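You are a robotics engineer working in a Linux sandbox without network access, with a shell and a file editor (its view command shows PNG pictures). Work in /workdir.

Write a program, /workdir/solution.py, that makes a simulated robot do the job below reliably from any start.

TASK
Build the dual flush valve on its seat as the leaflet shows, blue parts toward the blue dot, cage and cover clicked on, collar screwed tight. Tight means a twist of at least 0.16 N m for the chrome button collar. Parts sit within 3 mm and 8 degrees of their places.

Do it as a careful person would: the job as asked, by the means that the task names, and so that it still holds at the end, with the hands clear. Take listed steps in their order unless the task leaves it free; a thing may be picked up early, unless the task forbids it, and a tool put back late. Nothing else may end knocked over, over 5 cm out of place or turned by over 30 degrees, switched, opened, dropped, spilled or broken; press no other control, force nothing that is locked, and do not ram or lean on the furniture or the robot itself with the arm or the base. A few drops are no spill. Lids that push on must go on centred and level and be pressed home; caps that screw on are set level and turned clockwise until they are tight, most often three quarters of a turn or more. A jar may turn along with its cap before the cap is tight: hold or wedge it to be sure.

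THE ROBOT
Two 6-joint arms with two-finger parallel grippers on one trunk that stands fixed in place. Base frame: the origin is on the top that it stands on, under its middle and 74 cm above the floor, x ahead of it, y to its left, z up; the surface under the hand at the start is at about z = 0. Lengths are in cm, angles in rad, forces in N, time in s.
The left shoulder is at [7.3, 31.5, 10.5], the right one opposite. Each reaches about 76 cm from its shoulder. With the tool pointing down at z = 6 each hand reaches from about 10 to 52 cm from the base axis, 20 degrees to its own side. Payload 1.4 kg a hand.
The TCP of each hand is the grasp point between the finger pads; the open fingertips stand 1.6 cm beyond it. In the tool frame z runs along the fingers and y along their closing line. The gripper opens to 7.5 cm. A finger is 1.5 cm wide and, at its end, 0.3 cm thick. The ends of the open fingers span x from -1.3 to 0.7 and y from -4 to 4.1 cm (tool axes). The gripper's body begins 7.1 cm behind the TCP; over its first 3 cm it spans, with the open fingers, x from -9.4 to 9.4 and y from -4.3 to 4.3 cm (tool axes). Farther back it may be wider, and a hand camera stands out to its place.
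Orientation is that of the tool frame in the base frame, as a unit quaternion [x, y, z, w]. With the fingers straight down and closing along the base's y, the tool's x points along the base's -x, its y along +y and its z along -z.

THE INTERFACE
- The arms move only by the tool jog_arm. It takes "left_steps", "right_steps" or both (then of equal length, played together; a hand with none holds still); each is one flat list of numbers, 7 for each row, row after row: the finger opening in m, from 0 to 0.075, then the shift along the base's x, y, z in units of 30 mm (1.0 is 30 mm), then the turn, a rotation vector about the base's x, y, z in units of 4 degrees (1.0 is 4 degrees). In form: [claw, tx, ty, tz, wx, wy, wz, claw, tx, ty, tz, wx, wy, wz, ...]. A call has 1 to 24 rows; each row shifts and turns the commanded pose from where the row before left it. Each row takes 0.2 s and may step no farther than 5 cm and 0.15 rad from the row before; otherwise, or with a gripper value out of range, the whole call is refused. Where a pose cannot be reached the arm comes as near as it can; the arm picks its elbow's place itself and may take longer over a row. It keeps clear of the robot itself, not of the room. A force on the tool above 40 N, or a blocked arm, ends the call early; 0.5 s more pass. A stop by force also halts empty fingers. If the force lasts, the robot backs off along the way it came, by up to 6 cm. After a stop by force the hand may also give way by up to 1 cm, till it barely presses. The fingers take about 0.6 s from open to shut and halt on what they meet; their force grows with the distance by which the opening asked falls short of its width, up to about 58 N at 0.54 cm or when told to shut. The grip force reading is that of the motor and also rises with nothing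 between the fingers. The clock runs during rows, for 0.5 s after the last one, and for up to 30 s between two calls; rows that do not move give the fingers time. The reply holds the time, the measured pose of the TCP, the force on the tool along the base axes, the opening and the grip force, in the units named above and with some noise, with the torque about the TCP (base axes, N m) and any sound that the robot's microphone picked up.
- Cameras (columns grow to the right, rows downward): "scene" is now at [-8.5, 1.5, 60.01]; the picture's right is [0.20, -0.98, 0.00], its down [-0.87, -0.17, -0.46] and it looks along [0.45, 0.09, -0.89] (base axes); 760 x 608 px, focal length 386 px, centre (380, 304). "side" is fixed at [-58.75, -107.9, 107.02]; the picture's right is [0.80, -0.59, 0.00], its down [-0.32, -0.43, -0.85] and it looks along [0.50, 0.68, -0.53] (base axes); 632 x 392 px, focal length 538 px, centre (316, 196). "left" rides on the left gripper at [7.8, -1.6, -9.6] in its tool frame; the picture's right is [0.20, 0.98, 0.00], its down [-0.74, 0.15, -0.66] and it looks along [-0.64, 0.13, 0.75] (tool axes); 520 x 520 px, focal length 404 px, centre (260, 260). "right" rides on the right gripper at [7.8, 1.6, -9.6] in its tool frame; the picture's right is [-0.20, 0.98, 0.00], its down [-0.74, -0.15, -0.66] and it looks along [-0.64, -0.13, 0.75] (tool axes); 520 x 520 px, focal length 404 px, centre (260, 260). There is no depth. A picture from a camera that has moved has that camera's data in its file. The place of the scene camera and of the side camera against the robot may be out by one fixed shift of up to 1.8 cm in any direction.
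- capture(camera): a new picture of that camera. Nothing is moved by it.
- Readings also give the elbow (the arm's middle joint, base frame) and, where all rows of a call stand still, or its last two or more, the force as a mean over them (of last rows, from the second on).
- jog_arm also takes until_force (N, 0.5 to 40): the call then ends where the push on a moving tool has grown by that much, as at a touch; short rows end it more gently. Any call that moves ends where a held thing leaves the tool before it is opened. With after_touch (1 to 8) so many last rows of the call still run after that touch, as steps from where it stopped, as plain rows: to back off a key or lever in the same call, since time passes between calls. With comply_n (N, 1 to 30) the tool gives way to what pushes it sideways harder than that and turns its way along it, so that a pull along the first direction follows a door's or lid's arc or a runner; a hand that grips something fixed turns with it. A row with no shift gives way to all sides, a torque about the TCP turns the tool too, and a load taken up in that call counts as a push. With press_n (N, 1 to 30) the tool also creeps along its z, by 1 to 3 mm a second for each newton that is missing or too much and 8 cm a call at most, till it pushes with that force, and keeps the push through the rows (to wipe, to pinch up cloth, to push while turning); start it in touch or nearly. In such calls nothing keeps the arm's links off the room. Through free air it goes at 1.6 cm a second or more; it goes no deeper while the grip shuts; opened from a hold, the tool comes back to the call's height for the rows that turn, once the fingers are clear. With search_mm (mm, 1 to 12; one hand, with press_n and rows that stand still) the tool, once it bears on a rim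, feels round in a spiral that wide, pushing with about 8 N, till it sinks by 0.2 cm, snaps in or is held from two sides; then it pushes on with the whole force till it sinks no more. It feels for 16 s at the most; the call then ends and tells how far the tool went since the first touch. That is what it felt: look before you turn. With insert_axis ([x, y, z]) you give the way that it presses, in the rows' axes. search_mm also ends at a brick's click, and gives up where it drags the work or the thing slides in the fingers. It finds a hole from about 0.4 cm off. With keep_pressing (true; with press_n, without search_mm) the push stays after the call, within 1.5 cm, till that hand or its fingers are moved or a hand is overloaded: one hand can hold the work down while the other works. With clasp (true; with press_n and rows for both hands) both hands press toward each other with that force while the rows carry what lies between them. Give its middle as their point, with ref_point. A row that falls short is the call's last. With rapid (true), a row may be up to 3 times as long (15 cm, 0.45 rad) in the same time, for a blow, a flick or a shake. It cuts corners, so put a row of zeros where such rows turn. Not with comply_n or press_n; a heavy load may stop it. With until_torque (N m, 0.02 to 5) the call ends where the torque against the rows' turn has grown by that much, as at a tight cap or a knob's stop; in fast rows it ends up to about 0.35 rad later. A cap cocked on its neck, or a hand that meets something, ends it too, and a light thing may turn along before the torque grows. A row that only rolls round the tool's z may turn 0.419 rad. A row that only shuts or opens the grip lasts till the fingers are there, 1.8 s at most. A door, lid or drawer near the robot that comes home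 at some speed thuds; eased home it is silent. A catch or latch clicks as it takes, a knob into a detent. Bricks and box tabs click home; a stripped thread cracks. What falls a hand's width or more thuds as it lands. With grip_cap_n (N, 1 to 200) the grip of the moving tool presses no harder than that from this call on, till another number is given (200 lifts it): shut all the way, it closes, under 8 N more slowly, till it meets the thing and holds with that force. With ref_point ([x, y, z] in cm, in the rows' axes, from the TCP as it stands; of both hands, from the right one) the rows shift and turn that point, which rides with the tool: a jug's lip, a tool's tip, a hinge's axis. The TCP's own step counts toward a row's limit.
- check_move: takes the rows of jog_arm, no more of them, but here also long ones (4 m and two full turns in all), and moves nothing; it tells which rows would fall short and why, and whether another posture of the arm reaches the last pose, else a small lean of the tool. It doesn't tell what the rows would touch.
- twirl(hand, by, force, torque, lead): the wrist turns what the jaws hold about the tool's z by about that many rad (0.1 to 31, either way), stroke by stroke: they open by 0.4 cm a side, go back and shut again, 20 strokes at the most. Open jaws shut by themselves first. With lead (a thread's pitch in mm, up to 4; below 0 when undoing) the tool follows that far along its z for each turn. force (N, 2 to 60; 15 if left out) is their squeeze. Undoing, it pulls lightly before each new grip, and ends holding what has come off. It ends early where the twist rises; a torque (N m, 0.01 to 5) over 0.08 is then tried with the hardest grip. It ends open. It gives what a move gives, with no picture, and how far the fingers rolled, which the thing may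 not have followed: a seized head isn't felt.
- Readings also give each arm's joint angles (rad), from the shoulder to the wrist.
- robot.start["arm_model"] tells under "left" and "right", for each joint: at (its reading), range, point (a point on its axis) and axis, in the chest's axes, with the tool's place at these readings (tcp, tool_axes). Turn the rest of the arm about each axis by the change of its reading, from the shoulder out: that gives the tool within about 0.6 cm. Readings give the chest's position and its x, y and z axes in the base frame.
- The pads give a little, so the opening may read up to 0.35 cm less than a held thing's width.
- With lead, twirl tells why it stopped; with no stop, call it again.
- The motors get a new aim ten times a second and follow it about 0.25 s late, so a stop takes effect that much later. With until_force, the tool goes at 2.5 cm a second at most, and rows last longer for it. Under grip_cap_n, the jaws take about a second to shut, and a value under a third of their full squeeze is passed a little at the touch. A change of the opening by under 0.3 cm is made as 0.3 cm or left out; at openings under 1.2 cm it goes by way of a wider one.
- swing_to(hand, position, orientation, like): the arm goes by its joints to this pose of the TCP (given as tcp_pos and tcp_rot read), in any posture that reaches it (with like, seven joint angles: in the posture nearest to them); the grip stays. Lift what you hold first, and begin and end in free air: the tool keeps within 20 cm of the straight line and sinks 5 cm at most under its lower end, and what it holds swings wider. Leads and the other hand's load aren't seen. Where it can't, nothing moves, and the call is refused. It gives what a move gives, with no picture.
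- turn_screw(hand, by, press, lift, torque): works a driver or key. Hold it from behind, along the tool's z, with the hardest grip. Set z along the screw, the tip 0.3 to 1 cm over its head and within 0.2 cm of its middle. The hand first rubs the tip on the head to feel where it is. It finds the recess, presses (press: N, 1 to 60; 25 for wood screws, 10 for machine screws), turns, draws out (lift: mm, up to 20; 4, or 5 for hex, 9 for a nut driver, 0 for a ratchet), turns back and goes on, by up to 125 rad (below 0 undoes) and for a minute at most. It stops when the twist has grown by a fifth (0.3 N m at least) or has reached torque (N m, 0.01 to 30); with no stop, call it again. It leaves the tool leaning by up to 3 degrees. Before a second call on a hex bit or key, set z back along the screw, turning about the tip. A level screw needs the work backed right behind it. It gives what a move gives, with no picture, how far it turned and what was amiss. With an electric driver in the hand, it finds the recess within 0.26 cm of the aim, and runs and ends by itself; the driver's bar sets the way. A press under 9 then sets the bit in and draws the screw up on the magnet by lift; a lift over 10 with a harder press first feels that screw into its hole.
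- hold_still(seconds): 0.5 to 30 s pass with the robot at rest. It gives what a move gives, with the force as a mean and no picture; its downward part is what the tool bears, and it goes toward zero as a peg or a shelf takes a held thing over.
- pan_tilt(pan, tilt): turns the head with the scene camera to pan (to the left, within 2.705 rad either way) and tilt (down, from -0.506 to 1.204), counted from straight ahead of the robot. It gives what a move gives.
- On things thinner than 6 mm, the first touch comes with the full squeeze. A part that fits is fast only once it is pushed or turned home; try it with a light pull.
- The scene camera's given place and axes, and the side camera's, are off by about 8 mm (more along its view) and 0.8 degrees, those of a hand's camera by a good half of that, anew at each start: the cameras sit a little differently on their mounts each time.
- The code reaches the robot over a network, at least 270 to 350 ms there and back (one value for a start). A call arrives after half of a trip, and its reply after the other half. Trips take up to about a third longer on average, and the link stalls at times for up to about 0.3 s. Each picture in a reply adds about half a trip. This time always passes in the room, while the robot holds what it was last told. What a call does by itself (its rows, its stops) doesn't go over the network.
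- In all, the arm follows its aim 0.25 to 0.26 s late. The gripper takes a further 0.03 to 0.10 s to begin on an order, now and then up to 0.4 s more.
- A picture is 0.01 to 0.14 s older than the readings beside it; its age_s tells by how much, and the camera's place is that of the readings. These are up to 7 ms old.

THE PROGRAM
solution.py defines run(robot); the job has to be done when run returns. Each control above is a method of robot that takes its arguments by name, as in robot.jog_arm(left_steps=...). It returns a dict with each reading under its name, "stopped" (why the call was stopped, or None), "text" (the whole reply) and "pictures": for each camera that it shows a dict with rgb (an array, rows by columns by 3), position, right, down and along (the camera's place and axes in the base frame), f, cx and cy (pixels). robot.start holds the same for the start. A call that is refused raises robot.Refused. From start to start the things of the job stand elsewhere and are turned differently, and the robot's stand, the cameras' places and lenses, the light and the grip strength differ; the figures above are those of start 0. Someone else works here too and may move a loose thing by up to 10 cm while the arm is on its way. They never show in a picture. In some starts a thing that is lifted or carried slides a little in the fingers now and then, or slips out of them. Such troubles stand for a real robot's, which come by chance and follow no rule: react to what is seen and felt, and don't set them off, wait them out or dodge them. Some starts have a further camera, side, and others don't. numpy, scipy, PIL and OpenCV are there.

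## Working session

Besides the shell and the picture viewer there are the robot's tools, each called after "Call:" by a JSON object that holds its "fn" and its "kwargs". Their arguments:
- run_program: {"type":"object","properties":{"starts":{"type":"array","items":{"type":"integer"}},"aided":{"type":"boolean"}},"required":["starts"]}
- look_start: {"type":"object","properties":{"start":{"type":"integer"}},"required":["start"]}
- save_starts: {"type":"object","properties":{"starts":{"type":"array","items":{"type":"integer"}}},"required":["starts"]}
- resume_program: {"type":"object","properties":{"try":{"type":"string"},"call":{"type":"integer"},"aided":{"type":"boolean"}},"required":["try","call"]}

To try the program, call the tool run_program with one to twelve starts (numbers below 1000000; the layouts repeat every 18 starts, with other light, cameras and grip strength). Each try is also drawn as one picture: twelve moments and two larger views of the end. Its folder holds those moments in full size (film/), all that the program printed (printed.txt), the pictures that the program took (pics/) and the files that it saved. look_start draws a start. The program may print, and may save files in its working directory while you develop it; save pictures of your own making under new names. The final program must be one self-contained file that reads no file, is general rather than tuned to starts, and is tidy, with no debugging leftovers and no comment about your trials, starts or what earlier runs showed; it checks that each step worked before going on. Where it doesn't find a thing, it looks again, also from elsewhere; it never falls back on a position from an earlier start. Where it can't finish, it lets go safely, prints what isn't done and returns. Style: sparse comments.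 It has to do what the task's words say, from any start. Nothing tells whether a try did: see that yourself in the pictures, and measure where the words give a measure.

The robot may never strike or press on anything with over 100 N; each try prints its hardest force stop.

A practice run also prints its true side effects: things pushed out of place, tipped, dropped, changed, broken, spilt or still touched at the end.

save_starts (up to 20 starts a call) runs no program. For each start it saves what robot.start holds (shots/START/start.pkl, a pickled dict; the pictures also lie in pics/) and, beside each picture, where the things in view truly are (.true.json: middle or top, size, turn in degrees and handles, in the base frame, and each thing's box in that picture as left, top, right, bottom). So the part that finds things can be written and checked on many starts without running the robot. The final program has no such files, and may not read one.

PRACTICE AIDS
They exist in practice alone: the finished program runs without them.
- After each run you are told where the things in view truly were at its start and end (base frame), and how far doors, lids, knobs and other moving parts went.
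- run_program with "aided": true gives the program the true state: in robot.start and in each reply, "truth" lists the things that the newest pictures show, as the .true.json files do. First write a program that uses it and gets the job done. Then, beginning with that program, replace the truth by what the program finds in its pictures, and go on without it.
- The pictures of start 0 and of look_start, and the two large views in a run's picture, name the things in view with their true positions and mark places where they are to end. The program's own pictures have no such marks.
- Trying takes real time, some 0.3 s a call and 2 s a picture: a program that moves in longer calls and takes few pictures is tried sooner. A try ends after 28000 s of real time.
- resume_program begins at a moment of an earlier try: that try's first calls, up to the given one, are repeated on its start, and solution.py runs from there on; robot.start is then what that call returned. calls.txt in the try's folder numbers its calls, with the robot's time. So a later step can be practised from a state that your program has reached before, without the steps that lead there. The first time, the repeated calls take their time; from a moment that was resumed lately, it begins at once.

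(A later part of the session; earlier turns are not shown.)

View /workdir/v/a.png

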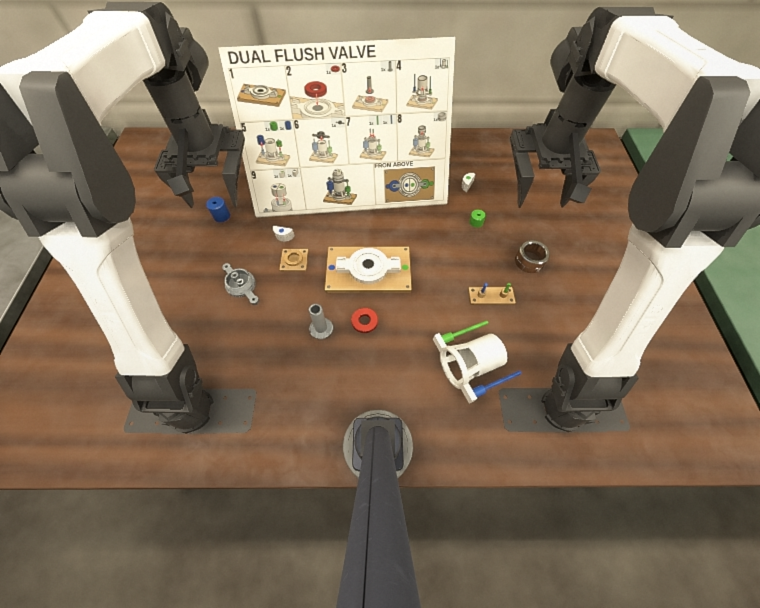

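```bash
cd /workdir && wc -l src/*.py && cat src/h_world.py
```

```text
   114 src/a_geom.py
   158 src/b_shape.py
   199 src/c_parts.py
   237 src/d_fit.py
   109 src/e_kin.py
   201 src/f_find.py
   209 src/g_arm.py
   141 src/h_world.py
   281 src/i_look.py
   179 src/j_plan.py
   301 src/k_job.py
  2129 total
# ---------------------------------------------------------------- keeping clear

POST = np.vstack([beads((0, 0, -1), (0, 0, 3), 5.5, 2), beads((0, 0, 7), (-14, 0, 45), 3.0, 10),
                  beads((-14, 0, 50), (-9, 0, 59), 7.0, 2)])
POSTURES = np.array([(0.0, 1.2, 1.4), (-0.25, 1.5, 1.2), (-0.9, 2.1, 1.0)])


def base_balls(side):
    return np.vstack([beads((6, -30 * side, 1), (6, -30 * side, 9), 4.6, 3),
                      beads((6, -37 * side, -3), (6, -23 * side, -3), 4.6, 6)])


def guard_balls(side):
    """The room around an arm's foot that the robot keeps its hands out of."""
    return np.vstack([beads((6, -30 * side, 1), (6, -30 * side, 10.3), 6.9, 4),
                      beads((6, -37.7 * side, 3), (6, -22.3 * side, 3), 4.7, 7)])


def ball_gaps(balls, others):
    """The least distance from each set of balls (... x n x 4) to the others."""
    a, b = balls[..., :3], others[:, :3]
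    d = np.sqrt(np.maximum((a * a).sum(-1)[..., None] + (b * b).sum(-1) - 2 * a @ b.T, 0))
    return (d - balls[..., 3:] - others[:, 3]).min((-1, -2))


def robot_balls(arm, q, width=None):
    """Balls that fill the arm, the gripper's body and, more roughly, the fingers."""
    width = arm.width if width is None else width
    fingers = [beads((x, s * (width / 2 + 0.5), z), (-1, s * (width / 2 + 0.8), -4), 1.1, 4)
               for s in (-1, 1) for x, z in ((0, 0.8), (-5, -4))]
    hand = carry_balls(forward(arm.side, q), np.vstack([palm_balls(arm.side, width)] + fingers))
    return np.concatenate([arm_balls(arm.side, q), hand], -2)


class World:
    """The arms and the things on the table, and the room between them."""

    def __init__(self, robot, things):
        self.robot, self.things = Listener(robot), things
        self.arms = [Arm(self.robot, name) for name in SIDE]

    def other(self, arm):
        return self.arms[arm is self.arms[0]]

    def standing(self, *but):
        held = [arm.held for arm in self.arms]
        return [t for t in self.things if t.T is not None and t not in but and t not in held]

    def gaps(self, balls, but=()):
        """The least distance from each set of balls to the table and to the things on it."""
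        flat = balls.reshape(-1, 4)
        d = flat[:, 2] - flat[:, 3]
        for thing in self.standing(*but):
            reach = thing.shape.radius + thing.doubt + 2.5 + flat[:, 3]
            k = np.flatnonzero(((flat[:, :3] - thing.middle()) ** 2).sum(1) < reach ** 2)
            if len(k):
                local = move(inv(thing.T), flat[k, :3])
                d[k] = np.minimum(d[k], thing.shape.distance(local) - flat[k, 3] - thing.doubt)
        return d.reshape(balls.shape[:-1]).min(-1)

    def room(self, arm, q, width, but=(), other=False):
        """How much room the arm has at joint angles q (n x 6); its bulky parts count as larger than they are."""
        bulk = robot_balls(arm, q, width)
        fine = np.concatenate([bulk[:, 2:-16] + [0, 0, 0, 0.4], carry_balls(forward(arm.side, q), finger_balls(width))], 1)
        room = self.gaps(fine, but)
        room = np.minimum(room, ball_gaps(bulk, np.vstack([POST, guard_balls(-arm.side)])) - 1.0)
        room = np.minimum(room, ball_gaps(bulk[:, 14:], guard_balls(arm.side)))
        upper = bulk[:, None, :7, :3] - bulk[:, 19:, None, :3]
        room = np.minimum(room, (np.linalg.norm(upper, axis=-1) - bulk[:, 19:, None, 3]).min((1, 2)) - 5.0)
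        if other:
            other = self.other(arm)
            room = np.minimum(room, ball_gaps(bulk, robot_balls(other, other.q)) - 3.0)
        return room

    def route(self, arm, goal, detours=150, high=9.0):
        """Corners of a way in joint angles to goal that keeps clear, and high between its ends, or None."""
        start, load = arm.target, None
        width = arm.width if arm.held else arm.opening
        if arm.held:
            points = arm.held.shape.points
            points = move(arm.grip, points[::len(points) // 50 + 1])
            load = np.c_[points, np.full(len(points), 0.2)]

        def survey(q):
            T = forward(arm.side, q)
            room = np.minimum(self.room(arm, q, width, other=True), 30 * margin(q))
            if load is not None:
                balls = carry_balls(T, load)
                room = np.minimum(room, np.minimum(self.gaps(balls), ball_gaps(balls, POST)))
            return T[:, :3, 3], room

        ends, end_room = survey(np.array([start, goal]))
        known = {}

        def clear(a, b):
            key = a.tobytes() + b.tobytes()
            if key not in known:
                at, room = survey(np.linspace(a, b, int(np.abs(b - a).max() / 0.05) + 3))
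                away = at[:, None] - ends
                need = np.minimum((end_room - 0.15 + 0.2 * np.linalg.norm(away, axis=2)).min(1), 1.5)
                floor = (ends[:, 2] - 1 + 0.4 * np.maximum(np.linalg.norm(away[..., :2], axis=2) - 4, 0)).min(1)
                known[key] = (room >= need).all() and (at[:, 2] >= np.minimum(floor, high + 1.6)).all()
            return known[key]

        def lifted(q):
            return [q] + [q + share * np.r_[0, posture - q[1:4], 0, 0] for posture in POSTURES for share in (0.3, 0.6, 1)]

        def length(way):
            return sum(np.abs(b - a).max() + 0.3 * norm(b - a) + 0.3 for a, b in zip(way, way[1:]))

        ways = [[start] + [q for q in (a, b) if q is not start and q is not goal] + [goal]
                for a in lifted(start) for b in lifted(goal)]
        random = np.random.default_rng(0)
        for _ in range(detours):
            middle = start + random.random() * (goal - start) + random.normal(0, 0.35, 6) - [0, 0.3, 0.1, 0.1, 0, 0]
            if margin(middle) > 0.1:
                ways += [[start, middle, goal], [start, lifted(start)[1], middle, lifted(goal)[1], goal]]
        for way in sorted(ways, key=length):
            if all(clear(a, b) for a, b in zip(way, way[1:])):
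                return way[1:]
        return self.route(arm, goal, detours, 0.0) if high and detours else None

    def go(self, arm, goal):
        """Takes the arm to the joint angles goal, after getting the other one out of its way if need be."""
        way = None
        if self.room(arm, goal[None], arm.opening, other=True)[0] > min(1.5, self.room(arm, goal[None], arm.opening)[0]) - 1e-6:
            way = self.route(arm, goal, 0)
        if way is None:
            self.park(self.other(arm))
            way = self.route(arm, goal)
        if way is None:
            raise Trouble(f"no clear way for the {arm.name} arm")
        arm.swing(way)

    def park(self, arm, heading=100):
        goal = np.r_[-heading * DEG, POSTURES[0], PI / 2, 0]
        if np.abs(goal - arm.target).max() > 0.05:
            way = self.route(arm, goal)
            if way is None:
                raise Trouble(f"no clear way to park the {arm.name} arm")
            arm.swing(way)
```

```bash
cd /workdir && cat src/j_plan.py && cat dev/t24.py
```

```text
# ---------------------------------------------------------------- planning grasps

LOOK, HOVER, REGRASP, PITCH = 6.0, 0.7, 5.0, 0.2
HEIGHTS = np.array([0, 0.15, 0.3, 0.45, 0.6, 0.75, 0.9, 1.3, 1.8, 2.5, 3.5, 5, 7])


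def opening_for(width):
    return np.minimum(width + 2.2, 7.3)


@lru_cache(maxsize=None)
def grasps(part):
    """Tool poses in the part's frame, what speaks against each, and in which of its rests each can be taken."""
    headings = [h for h in np.arange(24 if part.turns else 1) * 15 * DEG if part.pinch(h)[2] < 1.1]
    tilts = np.r_[-175:-30:10, -30:40:5, 45:185:10] * DEG
    heading, tilt, hold, depth = (g.ravel() for g in np.meshgrid(headings, tilts, part.holds, (0.4, 1.0)))
    x, y, stagger = np.array([part.pinch(h) for h in headings])[np.searchsorted(headings, heading)].T
    G = tool_pose(np.c_[x, y, hold], heading, tilt)
    G = G @ shift(-0.05 - 0.3 * np.sin(2 * tilt) * (depth < 0.5), 0, depth - 1.72)
    cost = 0.4 * (depth < 0.5) + 0.25 * np.array([part.holds.index(h) for h in hold]) + 3 * stagger
    cost += 1.5 * (part.across is None) * (np.abs(np.cos(heading)) > 0.7)
    usable = np.zeros((len(part.rests), len(G)), bool)
    for width in np.unique(part.widths(G)):
        k = np.flatnonzero(part.widths(G) == width)
        for opening, back in ((width + 0.7, 0), (opening_for(width), 1), (opening_for(width), 2.5)):
            balls = carry_balls(G[k] @ shift(z=-back), np.vstack([finger_balls(opening), palm_balls(1, opening)]))
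            room = part.shape.distance(balls[..., :3].reshape(-1, 3)).reshape(len(k), -1) - balls[..., 3]
            k = k[room.min(1) > 0.05]
        hand = np.vstack([finger_balls(width + 0.7), palm_balls(1, width), palm_balls(-1, width)])
        for i, rest in enumerate(part.rests):
            for spin in part.alike()[::6] if part.turns == 0 else [np.eye(4)]:
                T = rest @ spin @ G[k]
                balls = carry_balls(T, hand)
                usable[i, k] |= (np.abs(T[:, 2, 1]) < 0.05) & (T[:, 2, 2] < -0.45) & ((balls[..., 2] - balls[..., 3]).min(1) > 0.1)
    k = usable.any(0)
    return G[k], cost[k], usable[:, k]


def strain(q):
    """What speaks against working at joint angles q; infinite where a joint is too near its end."""
    m = margin(q)
    return np.where(m > 0.11, 4 * np.maximum(0.3 - m, 0) + 0.5 * (q[..., 4] - PI / 2) ** 2 + 0.05 * q[..., 5] ** 2, np.inf)


class Planner(Lookout):
    """Chooses the hand and the grasp for a part, and where to set it down in between if no single grasp will do."""

    def rooms(self, arm, part, q, openings):
        """The room around the arm, but for the part, at joint angles q (m x n x 6) with jaws this wide open (n)."""
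        room = np.zeros(q.shape[:2])
        for opening in np.unique(openings):
            room[:, openings == opening] = [self.room(arm, step[openings == opening], opening, [part]) for step in q]
        return room

    def table_costs(self, arm, part, poses, G, exact):
        """For each pose of the part (n) and grasp (m), the cost of taking it or setting it down, and the best spin."""
        spins = part.alike()
        T = poses[:, None, None] @ spins[None, :, None] @ G
        cost = np.full(T.shape[:3], np.inf)
        k = np.nonzero((np.abs(T[..., 2, 1]) < (0.45 if exact and part.across else 0.12)) & (T[..., 2, 2] < -0.43))
        T = T[k]
        q = inverse(arm.side, np.array([T, T @ shift(z=-LOOK), shift(z=3) @ T, T @ shift(z=-2.5)][:4 if exact else 2]))
        c = strain(q).max(0) + (np.arccos(-T[:, 2, 2].clip(-1, 1)) / 0.8) ** 2 + 5 * np.abs(T[:, 2, 1])
        ok = np.flatnonzero(c < np.inf)
        if exact and len(ok):
            room = self.rooms(arm, part, q[:, ok], opening_for(part.widths(G[k[2][ok]]))).min(0)
            c[ok] += np.where(room > 0.08, 2 * np.maximum(0.6 - room, 0), np.inf)
        cost[k] = c
        return cost.min(1), spins[cost.argmin(1)]

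    def release_costs(self, arm, part, T, least):
        """For tool poses T at the part's home (n), what speaks against letting go at each of HEIGHTS (m x n)."""
        heights = HEIGHTS[HEIGHTS < part.clear]
        q, widths = inverse(arm.side, shift(z=heights)[:, None] @ T), part.widths(inv(part.home()) @ T)
        room = self.rooms(arm, part, q, widths + 0.7)
        if part.beside():
            room = np.minimum(room, self.rooms(arm, part, q, widths)) + 0.1
        room = np.minimum.accumulate(room[::-1])[::-1]
        allowed = (room > least) & (heights <= (0 if part.push or part.name == "collar" else part.entry - 0.25))[:, None]
        return np.where(allowed, 2 * np.maximum(0.4 - room, 0) + 4 * heights[:, None] / (part.entry + 0.5), np.inf)

    def release_height(self, arm, home):
        """How high above home the held part must be let go for the fingers to keep clear of the valve."""
        for least in (0.1, 0.0, -0.15):
            costs = self.release_costs(arm, arm.held, (home @ inv(arm.grip))[None], least)[:, 0]
            if costs.min() < np.inf:
                return HEIGHTS[costs.argmin()]
        raise Trouble(f"the {arm.held.name} sits badly in the fingers")

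    def goal_costs(self, arm, part, G, push):
        """For each grasp, the cost of fitting the part, and its best spin."""
        spins = part.alike()
        T = (part.home() @ spins[:, None] @ G).reshape(-1, 4, 4)
        q = inverse(arm.side, shift(z=np.linspace(0, max(part.clear + HOVER, 3), 4))[:, None] @ T)
        lean = np.arccos(-T[:, 2, 2].clip(-1, 1))
        cost = strain(q).max(0) + ((lean - 0.15) / 0.42) ** 2 + 3 * np.maximum(T[:, 2, 0], 0)
        cost[(lean > 0.95) | (margin(q[0] + windup(arm.side, q[0], push * 1.3)) < 0.08)] = np.inf
        ok = np.flatnonzero(cost < np.inf)
        if len(ok):
            cost[ok] += self.release_costs(arm, part, T[ok], 0.1).min(0)
        cost = cost.reshape(len(spins), -1)
        strokes = 12 / np.maximum(np.isfinite(cost).sum(0), 1) * (part.name == "collar")
        return cost.min(0) + strokes, spins[cost.argmin(0)]

    def free_spots(self, part, count):
        """Places on the table with room around them, spread out."""
        x, y = (g.ravel() for g in np.meshgrid(np.arange(12, 47, 2.0), np.arange(-46, 47, 2.0)))
        spots = np.c_[x, y + self.seat.T[1, 3], 0 * x]
        room = np.linalg.norm(spots[:, None, :2] - [(0, 0), (6, 30), (6, -30)], axis=2).min(1) - 12
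        for thing in self.standing(part):
            room = np.minimum(room, thing.shape.distance(move(inv(thing.T), spots + 0.3 * UP)) - 5 * (thing is self.leaflet))
        room[np.linalg.norm(spots[:, None, :2] - [(6, 30), (6, -30)], axis=2).min(1) > 47] = 0
        chosen = []
        while len(chosen) < count and room.max() > part.shape.radius + 1:
            chosen.append(spots[np.minimum(room, part.shape.radius + 8).argmax()])
            room[np.linalg.norm(spots - chosen[-1], axis=1) < 9] = 0
        return chosen

    def stops(self, part, count=14):
        """Poses on the table at which the part may be set down, with the index of each one's rest."""
        poses = [(pose(rz(yaw), spot) @ rest, i) for spot in self.free_spots(part, count) for i, rest in enumerate(part.rests)
                 for yaw in (np.arange(24) * 15 * DEG if part.turns or i else [0])]
        return np.array([T for T, _ in poses]).reshape(-1, 4, 4), np.array([i for _, i in poses], int)

    def plan(self, part):
        """The next move: arm, the part's pose now, grasp, the pose to carry it to, and whether that is its home; or None."""
        G, own, usable = grasps(part)
        takes, spins = (np.array(a)[:, 0] for a in zip(*(self.table_costs(arm, part, part.T[None], G, True) for arm in self.arms)))
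        homes, home_spins = (np.array(a) for a in zip(*(self.goal_costs(arm, part, G, part.push) for arm in self.arms)))
        takes = takes + own + self.dislike(part, spins, G)
        a, g = np.unravel_index((takes + homes).argmin(), takes.shape)
        direct = self.arms[a], part.T @ spins[a, g], G[g], part.goal @ home_spins[a, g], True
        if takes[a, g] + homes[a, g] < takes.min() + homes.min() + REGRASP:
            note("plan", part=part, cost=(takes[a, g], homes[a, g]), G=G[g], arm=self.arms[a])
            return direct
        poses, rests = self.stops(part)
        stop = np.full((len(poses), 2, len(G)), np.inf, np.float32)
        stop_spins = {}

        def weigh(rows, exact):
            k = np.flatnonzero(usable[rests[rows[0]]])
            for i, arm in enumerate(self.arms):
                stop[rows[:, None], i, k], spin = self.table_costs(arm, part, poses[rows], G[k], exact)
                if exact:
                    stop_spins[rows[0], i] = dict(zip(k, spin[0]))

        for rest in np.unique(rests):
            for rows in np.array_split(np.flatnonzero(rests == rest), 14):
                if len(rows):
                    weigh(rows, False)
        for _ in range(40 if len(poses) else 0):
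            onward = homes
            for _ in range(3):
                from_stop = (stop + own + onward).min((1, 2)) + REGRASP
                onward = np.minimum(homes, (stop + from_stop[:, None, None]).min(0))
            a, g = np.unravel_index((takes + onward).argmin(), takes.shape)
            if takes[a, g] + onward[a, g] == np.inf:
                break
            chain_of, holding = [], (a, g)
            while onward[holding] < homes[holding] and len(chain_of) < 4:
                chain_of.append((stop[(slice(None), *holding)] + from_stop).argmin())
                holding = np.unravel_index((stop[chain_of[-1]] + own + onward).argmin(), takes.shape)
            if not chain_of:
                return direct
            unsure = [p for p in chain_of if (p, 0) not in stop_spins]
            if not unsure:
                note("plan", part=part, cost=(takes[a, g], onward[a, g]), G=G[g], arm=self.arms[a], chain=poses[chain_of])
                return self.arms[a], part.T @ spins[a, g], G[g], poses[chain_of[0]] @ stop_spins[chain_of[0], a][g], False
            weigh(np.array(unsure[:1]), True)
        return direct if (takes + homes).min() < np.inf else None

    def dislike(self, part, spins, G):
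        """A cost for grasps like those that have failed on this part."""
        R = (part.T @ spins @ G)[..., :3, :3]
        cost = np.zeros(R.shape[:2])
        for arm, failed in part.failed:
            a = self.arms.index(arm)
            cost[a] += 3 * np.exp(-((R[a] - failed[:3, :3]) ** 2).sum((1, 2)) / 0.3)
        return cost
from t19 import *
w=world(13); cage=w.parts[2]
for p in w.parts[:2]: p.T=p.home(); p.fitted=True; p.doubt=0
print(cage.T, {t.name:t.middle().round(1).tolist() for t in w.things})
G,own,usable=grasps(cage)
for d in (0.5,0.1,0):
    for t in w.things: t.doubt=min(t.doubt,d)
    for arm in w.arms:
        print(d,arm.name,[np.sort(w.table_costs(arm,cage,cage.T[None],G,e)[0][0])[:3] for e in (False,True)])
    print(w.plan(cage) is None)
```

```bash
cd /workdir && cat src/k_job.py
```

```text
# ---------------------------------------------------------------- the job

class Job(Planner):
    def pick(self, part):
        """Takes the part; gives the arm, the pose to carry it to, and whether that is its home."""
        for _ in range(4):
            arm, T, G, goal, final = self.plan(part) or self.make_room(part)
            part.T = T
            arm.span = float(part.widths(G))
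            arm.opening = opening_for(arm.span)
            part.failed.append((arm, T @ G))
            self.go(arm, inverse(arm.side, T @ G @ shift(z=-LOOK)))
            self.inspect(self.hand_view(arm), part)
            moved = gap(T, part.T)
            if norm(moved[:3]) < 1.5 and norm(moved[3:]) < 10 * DEG:
                break
            part.failed.pop()
        else:
            raise Trouble(f"the {part.name} does not stay in one place")
        arm.reach(part.T @ G)
        arm.jaws(0, part.squeeze)
        note("gripped", arm=arm)
        if abs(arm.width - arm.span + 0.1) > 0.35:
            arm.jaws(opening_for(arm.span))
            arm.slide(arm.aimed @ shift(z=-LOOK))
            raise Trouble(f"the jaws did not close on the {part.name}")
        arm.held, arm.grip, arm.match = part, inv(arm.T) @ part.T, 1.0
        arm.grip[1, 3] -= move(arm.grip, move(G, (0, 0, 1.0)))[1]
        self.lift(arm)
        return arm, goal, final

    def make_room(self, part):
        """For a part that no grasp will take: measures it and its neighbours from close by and plans again."""
        view = self.close_view(part.middle())
        if view:
            self.inspect(view, part)
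            for thing in self.standing(part, self.leaflet):
                if thing.doubt > 0.2 and norm(thing.middle() - part.middle()) < 14:
                    score, T = track([view], thing.shape, thing.T, self.standing(thing), spread((0.6, 0.6, 0.4), 4), 25)
                    if score > 0.4:
                        thing.T, thing.doubt = T, 0.1
        plan = view and self.plan(part)
        if not plan:
            part.miss()
            raise Trouble(f"no grasp brings the {part.name} to its place")
        return plan

    def lift(self, arm):
        """Raises the hand a little, and far enough to draw a held part off the valve."""
        rise = 3.0
        if arm.held:
            x, y, z = move(inv(arm.held.home()), (arm.T @ arm.grip)[:3, 3])
            if np.hypot(x, y) < 2:
                rise = max(arm.held.clear + HOVER - z, 0.5)
        arm.rise(rise)

    def set_down(self, arm, T):
        part = arm.held
        self.go(arm, inverse(arm.side, shift(z=3) @ T @ inv(arm.grip)))
        self.fit_held(arm, [self.hand_view(arm)])
        arm.slide(shift(z=2.8) @ T @ inv(arm.grip))
        arm.slide(shift(z=1.5) @ T @ inv(arm.grip), 0.5)
        arm.sink(2.6, force=2)
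        part.failed = []
        note("set down", arm=arm, miss=gap(T, arm.T @ arm.grip))
        part.T, part.doubt = part.at_rest(arm.T @ arm.grip), 0.2
        arm.jaws(arm.span + 0.9)
        arm.held = None
        arm.slide(arm.aimed @ shift(z=-1))
        arm.opening = opening_for(arm.span)
        arm.slide(arm.aimed @ shift(z=1 - LOOK))

    def line_up(self, arm, watchers, home, height, within, approach=0.6 * UP):
        """Holds the part over its home at about this height; gives the true height and the way down."""
        part = arm.held
        for attempt in range(6):
            local = self.sight_held(arm, watchers)
            goal = (part.spun_like(home, part.T) if part.turns == 0 else home) @ shift(z=height)
            note("hover", part=part, off=gap(goal, part.T))
            near = abs(part.T[2, 3] - goal[2, 3]) < 0.5
            if attempt and near and part.misses_by(part.T, goal) < within * (1.2 + 0.15 * attempt + 2 * (attempt > 3)):
                return move(inv(home), part.T[:3, 3])[2], -(local @ home)[:3, 2]
            arm.settle(local @ goal, within, approach)
        raise Trouble(f"the {part.name} cannot be lined up")

    def screw(self, arm, down):
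        """Turns the collar clockwise, stroke by stroke, in a grip that slips before the cage can be levered off."""
        part, first = arm.held, arm.T
        axis, wide = pose(turn_onto(UP, -down), (first @ arm.grip)[:3, 3]), arm.span + 1.4

        def joints(angle, turned):
            return inverse(arm.side, axis @ pose(rz(angle)) @ shift(z=-PITCH * turned / (2 * PI)) @ inv(axis) @ first)

        arm.jaws(wide)
        arm.held = None
        self.park(self.other(arm))
        angles = np.arange(-90, 91, 3) * DEG
        q = joints(angles, 5 * PI)
        blocked = angles[(margin(q) < 0.08) | (self.room(arm, q, wide, [part], other=True) < 0.15)]
        low, high = blocked[blocked < 0].max(initial=-PI / 2) + 3 * DEG, blocked[blocked > 0].min(initial=PI / 2) - 3 * DEG
        at, turned, twists = 0.0, 0.0, []
        while len(twists) < 5:
            if turned > 10 * PI or high - low < 15 * DEG:
                raise Trouble("the collar does not turn tight")
            arm.jaws(wide)
            arm.swing(list(joints(np.linspace(at, high, 4)[1:], turned)))
            arm.jaws(0, 10)
            at = high
            while at > low + DEG and len(twists) < 5:
                arm.squeeze = 14 if twists else 10
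                by = np.arange(1.5 * DEG, min(at - low + DEG, (7 if twists else 25) * DEG), 1.5 * DEG)
                arm.follow(joints(at - by, turned + by), force=3)
                at, turned = at - by[-1], turned + by[-1]
                twists = twists + [arm.torque[2]] if np.mean(twists[-2:] + [arm.torque[2]]) > 0.17 else []
                note("turn", arm=arm, turned=round(turned / DEG), miss=gap(arm.aimed, arm.T))
            arm.target = arm.q
            arm.press(0)

    def click(self, arm, needed):
        """Presses ever harder till this many catches are shut."""
        for force in (8, 14, 20, 26, 32, 37):
            if self.robot.clicks < needed:
                arm.press(force)
                note("pressed", arm=arm, force=force, miss=gap(arm.aimed, arm.T))

    def insert(self, arm, goal, watchers):
        """Lowers the held part into its place till the fingers must let go; gives the height left and the way down."""
        part = arm.held
        home, hover, approach = part.base.T @ goal, part.entry + HOVER, 0.6 * UP
        if part.beside():
            # A lone button leans over its twin's place, so the twin comes in aslant and nudges it upright.
            hover, approach = part.entry + 0.35, home[:3, :3] @ (0.9, 0, 1.35)
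            self.line_up(arm, watchers, pose(p=approach) @ home, hover, 0.2)
        elif part.clear > part.entry and not part.twin:
            height, down = self.line_up(arm, watchers, home, part.clear + HOVER, 0.15)
            arm.sink(height - hover - 0.4, down)
        for attempt in range(3):
            height, down = self.line_up(arm, watchers, home, hover, 0.06, approach)
            release = self.release_height(arm, part.spun_like(home, part.T))
            enough = 1.0 if part.twin else max(release + 0.2, 0.75 if part.name == "collar" else 0.5)
            height -= arm.sink(height - release + 0.4 * (release == 0 or part.beside()), down)
            askew = 0.0
            if height > enough:
                arm.sink(1.0, down, force=5, search_mm=3)
            if height > enough or part.beside():
                self.sight_held(arm, watchers)
                height = move(inv(home), part.T[:3, 3])[2]
                askew = part.misses_by(part.T, part.spun_like(home, part.T) @ shift(z=height))
            note("sunk", arm=arm, height=round(float(height), 2), release=float(release), askew=round(askew, 2))
            if height < enough and askew < 0.6:
                return height, down
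            arm.press(0)
            arm.rise(max(hover + approach[2] - height, 1.0))
        raise Trouble(f"the {part.name} does not go into its place")

    def fit_part(self, arm, goal):
        part = arm.held
        home = part.base.T @ goal
        heights = np.r_[part.clear + HOVER + np.array([1.5, 0.8, 0]), part.clear / 2, 0]
        sweep = inverse(arm.side, home @ shift(z=heights) @ inv(arm.grip))
        sweep = sweep[(margin(sweep) > 0.08) | (np.arange(5) > 1)]
        self.go(arm, sweep[0])
        watchers = self.watch(arm, move(home, UP * (part.entry + part.clear) / 2.5), sweep)
        height, down = self.insert(arm, goal, watchers)
        if part.push:
            self.click(arm, self.catches() + 1)
        arm.press(0)
        part.T, part.doubt = home, 0.0
        if part.name == "collar":
            self.screw(arm, down)
            watchers = []
        arm.jaws(arm.span + 0.7)
        arm.held = None
        arm.rise(max(part.entry + HOVER, 2.5) - height)
        self.verify([arm] + watchers, part)
        if part.beside():
            self.verify([arm] + watchers, part.twin)

    def catches(self):
        return sum(part.fitted and part.push > 0 for part in self.parts)

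    def verify(self, arms, part):
        """Looks whether a part that was let go sits in its place."""
        part.fitted = False
        seen = self.sight_placed(arms, part)
        home = part.spun_like(part.home(), part.T)
        off = gap(home @ shift(*part.shape.middle), part.T @ shift(*part.shape.middle))
        note("result", part=part, off=off)
        if seen < 0.25:
            part.lose(home[:3, 3], fell=True)
            raise Trouble(f"the {part.name} is not on the valve")
        slack = 2 if part.twin and not part.beside() else 1
        if norm(off[:2]) > 0.28 * slack or abs(off[2]) > 0.22 or norm(off[3:]) > 7 * DEG * slack:
            raise Trouble(f"the {part.name} does not sit right")
        part.T, part.fitted = part.home() if part.twin else part.spun_like(part.T, part.home()), True

    def click_again(self):
        """Presses the valve down by its topmost firm part if a catch is open."""
        for _ in range(3):
            if self.robot.clicks >= self.catches():
                return
            part = [p for p in self.parts if p.fitted and (p.push or p.name == "collar")][-1]
            G = grasps(part)[0]
            costs, spins = (np.array(a) for a in zip(*(self.goal_costs(arm, part, G, 26) for arm in self.arms)))
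            a, g = np.unravel_index(costs.argmin(), costs.shape)
            arm, tool = self.arms[a], part.home() @ spins[a, g] @ G[g]
            arm.opening = part.across + 1.3
            self.go(arm, inverse(arm.side, shift(z=3) @ tool))
            arm.slide(tool, 0.5, free=True)
            arm.jaws(0, 40)
            arm.target = arm.q
            self.click(arm, self.catches())
            arm.press(0)
            arm.jaws(part.across + 1.3)
            arm.slide(shift(z=3) @ arm.aimed, free=True)
        if self.robot.clicks < self.catches():
            raise Trouble("the cage and cover are not both clicked on")

    def put_away(self, arm):
        """Sets the held part down on the table."""
        part = arm.held
        poses = self.stops(part)[0]
        costs, spins = self.table_costs(arm, part, poses, inv(arm.grip)[None], False)
        for k in np.argsort(costs[:, 0])[:30]:
            cost, spin = self.table_costs(arm, part, poses[k:k + 1], inv(arm.grip)[None], True)
            if cost[0, 0] < np.inf:
                return self.set_down(arm, poses[k] @ spin[0, 0])
        raise Trouble(f"no place to set the {part.name} down")

    def free_hands(self):
        """Backs both hands away from whatever they touch and empties them."""
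        for arm in self.arms:
            for _ in range(3):
                try:
                    if not arm.held:
                        arm.jaws(max(arm.opening, arm.width + 0.7))
                    if arm.held or self.room(arm, arm.target[None], arm.width)[0] < 1.5:
                        self.lift(arm)
                    if arm.held:
                        self.put_away(arm)
                    break
                except MISHAPS as mishap:
                    print(f"While freeing the {arm.name} hand: {mishap}")
                    note("trouble", what=mishap)

    def persist(self, step, what, tries=8):
        """Repeats a step till it reports that it is done, starting afresh after each mishap."""
        for _ in range(2 * tries):
            try:
                if step():
                    return
            except MISHAPS as mishap:
                print(f"Trying again: {mishap}")
                note("trouble", what=mishap)
                self.free_hands()
                tries -= 1
                if not tries:
                    break
        raise Trouble(f"gave up on {what}")

    def advance(self, part):
        """Takes the part one move nearer to its place; tells whether it is fitted."""
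        if part.T is None:
            self.search([part], self.seat.T[:3, 3] if part.last_seen is None else part.last_seen)
        if part.T is None:
            part.lose(part.last_seen, fell=True)
            raise Trouble(f"the {part.name} was not found")
        if not part.fitted:
            arm, goal, final = self.pick(part)
            (self.fit_part if final else self.set_down)(arm, goal)
        if part.fitted:
            self.click_again()
        return part.fitted

    def withdraw(self):
        """Lowers and lets go of whatever is still held, and takes both hands away."""
        for arm in self.arms:
            if arm.held:
                arm.sink(30, force=2)
                arm.jaws(arm.span + 0.9)
                arm.held = None
                self.lift(arm)
        for arm in self.arms:
            self.park(arm)
        return True


def run(robot):
    job = Job(robot)
    try:
        job.persist(job.survey, "the survey of the table", 3)
        for part in job.parts + job.parts[-2:]:
            note("begin", job=job, part=part)
            job.persist(lambda: job.advance(part), f"the {part.name}")
        print("The valve is built.")
    except Trouble as trouble:
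        print(f"Stopped: {trouble}. Not fitted: {', '.join(p.name for p in job.parts if not p.fitted) or 'nothing'}.")
    try:
        job.persist(job.withdraw, "parking the arms", 3)
    except Trouble as trouble:
        print(f"Stopped: {trouble}.")
```

```bash
cd /workdir && cat src/i_look.py
```

```text
# ---------------------------------------------------------------- looking

IN_HAND = spread((0.4, 0.15, 0.4), (1.5, 6, 1.5))
SLIPS = [pose(ry(swivel * DEG), (x, 0, z + 1)) @ shift(z=-1) for z in (0, 0.8, 1.6, -0.8) for x in (0, 0.7, -0.7) for swivel in (0, 15, -15)]


class Lookout(World):
    """Finds things with the head's camera and measures them with the hands' cameras."""

    def __init__(self, robot):
        self.leaflet = Thing("leaflet", leaflet_shape(), WHITE, 1)
        self.seat = Thing("seat", seat_shape(), WOOD, 1)
        self.stand = Thing("rod stand", stand_shape(), WOOD, 2)
        self.parts = valve_parts(self.seat)
        self.rods = [part for part in self.parts if part.name.endswith("rod")]
        self.loose = [self.stand, Thing("nest", nest_shape(), WOOD, 4)] + self.parts
        super().__init__(robot, [self.leaflet, self.seat] + self.loose)
        self.head_error = None

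    def built(self, *but):
        return [self.seat] + [part for part in self.parts if part.fitted and not part.twin and part not in but]

    def head_view(self, pan):
        self.robot.pan_tilt(pan=float(pan), tilt=1.03)
        view = View(self.robot.capture(camera="scene")["pictures"]["scene"])
        view.balls = np.vstack([POST[:-5]] + [np.vstack([robot_balls(a, a.q), base_balls(a.side)]) for a in self.arms])
        view.balls[:, 3] += 0.8
        if self.head_error is not None:
            given, bodies = view.T, self.standing()
            tie = Tie(view, spread(1.2, 0.8))
            view.T = nudge(given, self.head_error)
            turn_view(view, self.seat, bodies, 18)
            share, amount = fit([(view, self.seat)], bodies, [view], [tie], (4, 3, 2))[0][0].support()
            if share > 0.4 and amount > 30:
                self.head_error = gap(given, view.T)
            view.T = nudge(given, self.head_error)
        return view

    def hand_view(self, arm):
        view, other = arm.picture(), self.other(arm)
        view.balls = np.vstack([robot_balls(other, other.q)[:-16], POST, base_balls(-1), base_balls(1)])
        view.screens.append((other.fingers().shape, inv(view.T) @ other.T))
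        return view

    def viewpoints(self, arm, point, distances, tilts, above=80):
        """Joint angles and camera poses that show point above the fingers, with room to spare."""
        radial = np.arctan2(point[1] + 30 * arm.side, point[0] - 6)
        d, heading, tilt = (g.ravel() for g in np.meshgrid(distances, np.arange(-105, 106, 15) * DEG, np.array(tilts) * DEG))
        T = tool_pose((0, 0, 0), radial + heading, tilt)
        in_tool = move(arm.mount, np.outer(d, unit([0, -above, 404])))
        T[:, :3, 3] = point - (T[:, :3, :3] @ in_tool[..., None])[..., 0]
        q = inverse(arm.side, T)
        k = np.flatnonzero((margin(q) > 0.15) & (T[:, 2, 3] > 10.5))
        k = k[self.room(arm, q[k], 7.5) > 1.5] if len(k) else k
        return q[k], T[k] @ arm.mount

    def close_view(self, spot):
        """A hand's picture of a spot on the table, or None if neither hand gets there."""
        for arm in self.arms[::1 if spot[1] > 0 else -1]:
            q, _ = self.viewpoints(arm, spot, (26, 32), (-20, -10, 0, 10, 20))
            for goal in q[np.argsort(np.abs(q[:, 4:] - (PI / 2, 0)).sum(1))[:2]]:
                with suppress(Trouble):
                    self.go(arm, goal)
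                    return self.hand_view(arm)
        return None

    def views_around(self, near):
        """Ever more thorough looks over the table: from the head with the arms out of the way, and from the hands."""
        ahead = np.arctan2(near[1], near[0] + 14)
        behind_arms = sorted([(13, 49, 0), (13, -49, 0)], key=lambda p: norm(p - near))
        anywhere = sorted([(x, y, 0) for x in (10, 27, 44) for y in range(-60, 61, 20)], key=lambda p: norm(p - near))
        for heading, pans, spots in ((100, (ahead, ahead + 0.6, ahead - 0.6), [near * [1, 1, 0]] + behind_arms),
                                     (140, (0.6, -0.6), []), (20, (0.9, -0.9), anywhere)):
            for arm in self.arms:
                self.park(arm, heading)
            for pan in pans:
                yield self.head_view(pan)
            yield from filter(None, (self.close_view(np.array(spot, float)) for spot in spots))

    def candidates(self, view, thing, bodies, near=None):
        found = find(view, thing, bodies, near)
        if thing in self.rods and self.stand.T is not None:
            found = [(score, T) for score, T in found if T[2, 2] < 0.5 or not self.at_stand(T)]
            for T in self.stand.T @ shift([-2.1, 2.1], 0, 0.6):
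                give = spread((0.1, 0.1, 0.03), (2, 2, 1))
                found.append(track([view], thing.shape, T, bodies, give, 3) if view.arm else streak(view, thing, T))
        return sorted(found, key=lambda m: -m[0])

    def at_stand(self, T):
        return self.stand.T is not None and (np.abs(move(inv(self.stand.T), T[:3, 3])[:2]) < (4.2, 2.2)).all()

    def search(self, things, near, looks=40, sure=0.55):
        """Looks for things whose places are not known, till each is found or there is nowhere left to look from."""
        found, scores = [], {}
        for count, view in enumerate(self.views_around(near), 1):
            for thing in things:
                if scores.get(thing, 0) < sure:
                    bodies = [t for t in self.standing(thing) if scores.get(t, 1) > 0.42]
                    found += [(score, thing, T) for score, T in self.candidates(view, thing, bodies) if score > 0.25
                              and sum(norm(move(T, thing.shape.middle) - p) < 2 for p in thing.not_at) < 2]
                    scores = self.assign(things, found)
            worst = min(scores.get(thing, 0) for thing in things)
            note("search", low={t.name: round(float(scores.get(t, 0)), 2) for t in things if scores.get(t, 0) < sure})
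            if worst > (sure if count < 3 else 0.42 if count < 6 else 0.3) or count >= looks:
                break

    def assign(self, things, found):
        """Gives each thing its best place that no better match has taken."""
        scores = {}
        for thing in things:
            thing.T = None
        for score, thing, T in sorted(found, key=lambda m: -m[0]):
            middle = move(T, thing.shape.middle)
            rivals = [t for t in scores if not (self.stand in (t, thing) and {t, thing} & set(self.rods))]
            if thing.T is None and all(norm(middle - t.middle()) > 0.5 * (t.shape.radius + thing.shape.radius) for t in rivals):
                thing.T, thing.doubt, scores[thing] = T, 0.5, score
        return scores

    def survey(self):
        view = View(self.robot.start["pictures"]["scene"])
        self.leaflet.T, self.leaflet.doubt = find_leaflet(view, self.leaflet, [])[1], 1.5
        ahead = self.leaflet.T[:3, 3] - [28, 0, 0]
        self.search([self.seat], ahead, sure=0.45)
        if self.seat.T is None:
            raise Trouble("the seat was not found")
        self.calibrate()
        self.seat.doubt, self.head_error = 0.0, np.zeros(6)
        for arm in self.arms:
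            self.park(arm)
        score, T = find_leaflet(self.head_view(np.arctan2(ahead[1], 70)), self.leaflet, [self.seat])
        if score > 0.4:
            self.leaflet.T, self.leaflet.doubt = T, 0.7
        self.search(self.loose, self.seat.T[:3, 3], looks=10)
        self.robot.pan_tilt(pan=float(np.arctan2(self.seat.T[1, 3], self.seat.T[0, 3] + 14)), tilt=1.03)
        return True

    def calibrate(self):
        """Finds where the hands' cameras sit, the joints' zero errors and the seat's place, from pictures of the seat."""
        shots, mounts = [], {}
        for arm in self.arms:
            arm.jaws(7.5)
            q, _ = self.viewpoints(arm, self.seat.T[:3, 3] + UP, (23, 28, 34), (-10, 0, 10, 20, 30))
            chosen = [q[np.abs(q - np.median(q, 0)).sum(1).argmin()]]
            for _ in range(4):
                chosen.append(q[np.linalg.norm((q[:, None] - chosen) * [2, 1.5, 1.5, 1, 1.5, 0.7], axis=2).min(1).argmax()])
            views, fits = [], []
            for goal in sorted(chosen, key=lambda c: c[0]):
                self.go(arm, goal)
                views.append(self.hand_view(arm))
                fits.append(gap(arm.given_mount, mount_from_fingers(views[-1], arm.fingers().shape, arm.given_mount)))
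            mounts[arm] = nudge(arm.given_mount, np.median(fits, 0))
            shots += views
            self.park(arm)

        def model(x):
            for arm, own in zip(self.arms, x[3:].reshape(2, -1) * doubts):
                arm.zero_error, arm.mount = own[:6] + 1.7 * (1 - GEARING), pose(rot(own[6:9])) @ mounts[arm]
                foot = shift(6, -30 * arm.side)
                arm.footing = foot @ pose(rot([*own[9:11], 0]), own[11:]) @ inv(foot)
            self.seat.T = pose(rz(x[2]), (x[0], x[1], 0))
            for view in shots:
                view.T = view.arm.true_pose(view.joints) @ view.arm.mount

        def misfit(x):
            model(x)
            misses = [gap(self.seat.T, view.T @ seen) / spread(0.08, 0.2) for view, seen in sightings]
            return np.concatenate(misses + [x[3:]])

        doubts = np.r_[0.025, 0.02, 0.025, 0.04, 0.03, 0.06, 0.007, 0.007, 0.007, 0.015, 0.015, 0.4, 0.4, 0.3]
        x = np.r_[self.seat.T[:2, 3], yaw_of(self.seat.T), 0 * doubts, 0 * doubts]
        for rough in (True, False):
            model(x)
            sightings = []
            for view in shots:
                view.screens[0] = (view.screens[0][0], inv(view.arm.mount))
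                guesses = [self.seat.T] + [T for _, T in find(view, self.seat, [], self.seat.T[:3, 3])[:rough]]
                best = 0.4, None
                for T in guesses:
                    body = Body(self.seat.shape, T)
                    shift_body(view, body, [body], 40 if rough else 12)
                    edges, _ = fit([(view, body)], [body], [body], [Tie(body, spread(2, 4))], (14, 10, 6, 4, 2.5)[2 - 2 * rough:])
                    best = max(best, (edges[0].support()[0], body.T), key=lambda b: b[0])
                if best[1] is not None:
                    sightings.append((view, inv(view.T) @ best[1]))
            if any(sum(view.arm is arm for view, _ in sightings) < 2 for arm in self.arms):
                raise Trouble("the hands' cameras did not make out the seat")
            x = least_squares(misfit, x, loss="soft_l1", f_scale=2.0, x_scale=np.r_[1, 1, 0.02, np.ones(len(x) - 3)]).x
        model(x)
        for arm in self.arms:
            arm.target = arm.q
        note("calibrated", doubts=doubts, x=x, misfit=misfit(x), shots=shots, sightings=sightings)

    def inspect(self, view, part):
        """Measures a loose part in a hand's picture; it loses its place if it is not to be seen."""
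        near = part.middle()
        if self.at_stand(part.T):
            score, T = track([view], self.stand.shape, self.stand.T, self.standing(self.stand), spread((1, 1, 0.4), (1, 1, 4)), 30)
            if score > 0.3:
                for thing in self.standing(self.stand):
                    if self.at_stand(thing.T):
                        thing.T, thing.doubt = T @ inv(self.stand.T) @ thing.T, 0.1
                self.stand.T, self.stand.doubt = T, 0.05
        bodies = self.standing(part)
        found = self.candidates(view, part, bodies, near)
        if not found or found[0][0] < 0.55:
            rolls = (0, -12, 12, -24, 24) if part.turns and abs(part.T[2, 2]) < 0.5 else (0,)
            for T in [part.T] + [T for score, T in found[:1] if score > 0.15 and len(rolls) > 1]:
                found += [track([view], part.shape, T @ pose(rz(roll * DEG)), bodies, spread((0.6, 0.6, 0.4), 4), 25) for roll in rolls]
        score, T = max(found, key=lambda m: m[0])
        note("inspect", part=part, score=score, T=T, view=view, bodies=bodies)
        if score < (0.16 if part in self.rods and self.at_stand(T) else 0.33):
            part.miss()
            raise Trouble(f"the {part.name} is not where it was seen")
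        part.T, part.doubt = part.spun_like(T, part.T), 0.1

    def watch(self, worker, point, sweep):
        """Brings the other arm's camera to look at point from the side, clear of the worker's joint angles sweep."""
        arm = self.other(worker)
        q, cameras = self.viewpoints(arm, point, (22, 25, 28, 32, 37), (5, 15, 25, 35), above=50)
        taken = robot_balls(worker, sweep).reshape(-1, 4)
        sights = unit(point - cameras[:, :3, 3])
        own = unit(point - (worker.T @ worker.mount)[:3, 3])
        cost = (3 * (sights @ own) ** 2 + 4 * (sights[:, 2] + 0.45) ** 2 + 0.3 * np.abs(q - arm.target).max(1)
                + np.linalg.norm(point - cameras[:, :3, 3], axis=1) / 12)
        for k in np.argsort(cost)[:120]:
            line = beads(cameras[k, :3, 3], point - 3 * sights[k], 1.0, 12)
            if ball_gaps(robot_balls(arm, q[k], 7.5), taken) > 4.5 and ball_gaps(line, robot_balls(worker, worker.q)[:-16]) > 0.5:
                way = self.route(arm, q[k])
                if way is not None:
                    arm.swing(way)
                    return [arm]
        if ball_gaps(robot_balls(arm, arm.q), taken) < 4.5:
            self.park(arm)
        return []

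    def valve_views(self, arms, part):
        """New pictures, with the cameras' poses fitted to what is built of the valve."""
        views = [self.hand_view(arm) for arm in arms]
        built, bodies = self.built(part), self.standing(part) + [part]
        ties = [Tie(view, spread(0.3, 0.4)) for view in views]
        for view, tie in zip(views, ties):
            fit([(view, thing) for thing in built], bodies, [view], [tie], (8, 4))
        return views, ties, built, bodies

    def fit_held(self, arm, views):
        """Finds how the arm holds its part, which may have slid or swivelled in the fingers."""
        part, tool, found = arm.held, views[0].T @ inv(arm.mount), []
        for slip in SLIPS:
            grip = slip @ arm.grip
            score, T = track(views, part.shape, tool @ grip, self.standing(), IN_HAND, 16, inv(grip))
            surprise = norm(gap(arm.grip @ shift(*part.shape.middle), inv(tool) @ T @ shift(*part.shape.middle)) / spread(0.6, 10))
            found.append((score * (1 - 0.1 * min(surprise, 1.5)), T))
            if found[0][0] > min(0.95 * arm.match, 0.62):
                break
        score, part.T = max(found, key=lambda m: m[0])
        note("slips", part=part, first=found[0][0], best=score, moved=gap(arm.grip, inv(tool) @ part.T))
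        if score < 0.17:
            raise Trouble(f"the {part.name} is not to be seen in the fingers")
        arm.grip, arm.match = inv(tool) @ part.T, score

    def sight_held(self, arm, watchers):
        """Measures the held part against the valve; gives the shift from the valve's frame to the frame the arm moves in."""
        part = arm.held
        part.T = arm.T @ arm.grip
        views, ties, built, bodies = self.valve_views([arm] + watchers, part)
        self.fit_held(arm, views)
        ties.append(Tie(part, IN_HAND, base=views[0], handle=inv(arm.grip)))
        edges, _ = fit([(view, thing) for view in views for thing in built + [part]], bodies, views + [part], ties, (5, 3, 2))
        tool = views[0].T @ inv(arm.mount)
        note("held", part=part, edges=edges, views=views, moved=gap(arm.grip, inv(tool) @ part.T), local=gap(tool, arm.T))
        arm.grip = inv(tool) @ part.T
        return arm.T @ inv(tool)

    def sight_placed(self, arms, part):
        """Measures where a part that was let go sits on the valve; gives how well the pictures show it there."""
        views, ties, built, bodies = self.valve_views(arms, part)
        ties.append(Tie(part, spread(0.3, 3)))
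        edges, _ = fit([(view, thing) for view in views for thing in built + [part]], bodies, views + [part], ties, (8, 5, 3, 2))
        note("placed", part=part, edges=edges, views=views)
        support = np.array([e.support() for e in edges if e.body is part])
        return support[:, 0] @ support[:, 1] / (support[:, 1].sum() + 1e-6)
```

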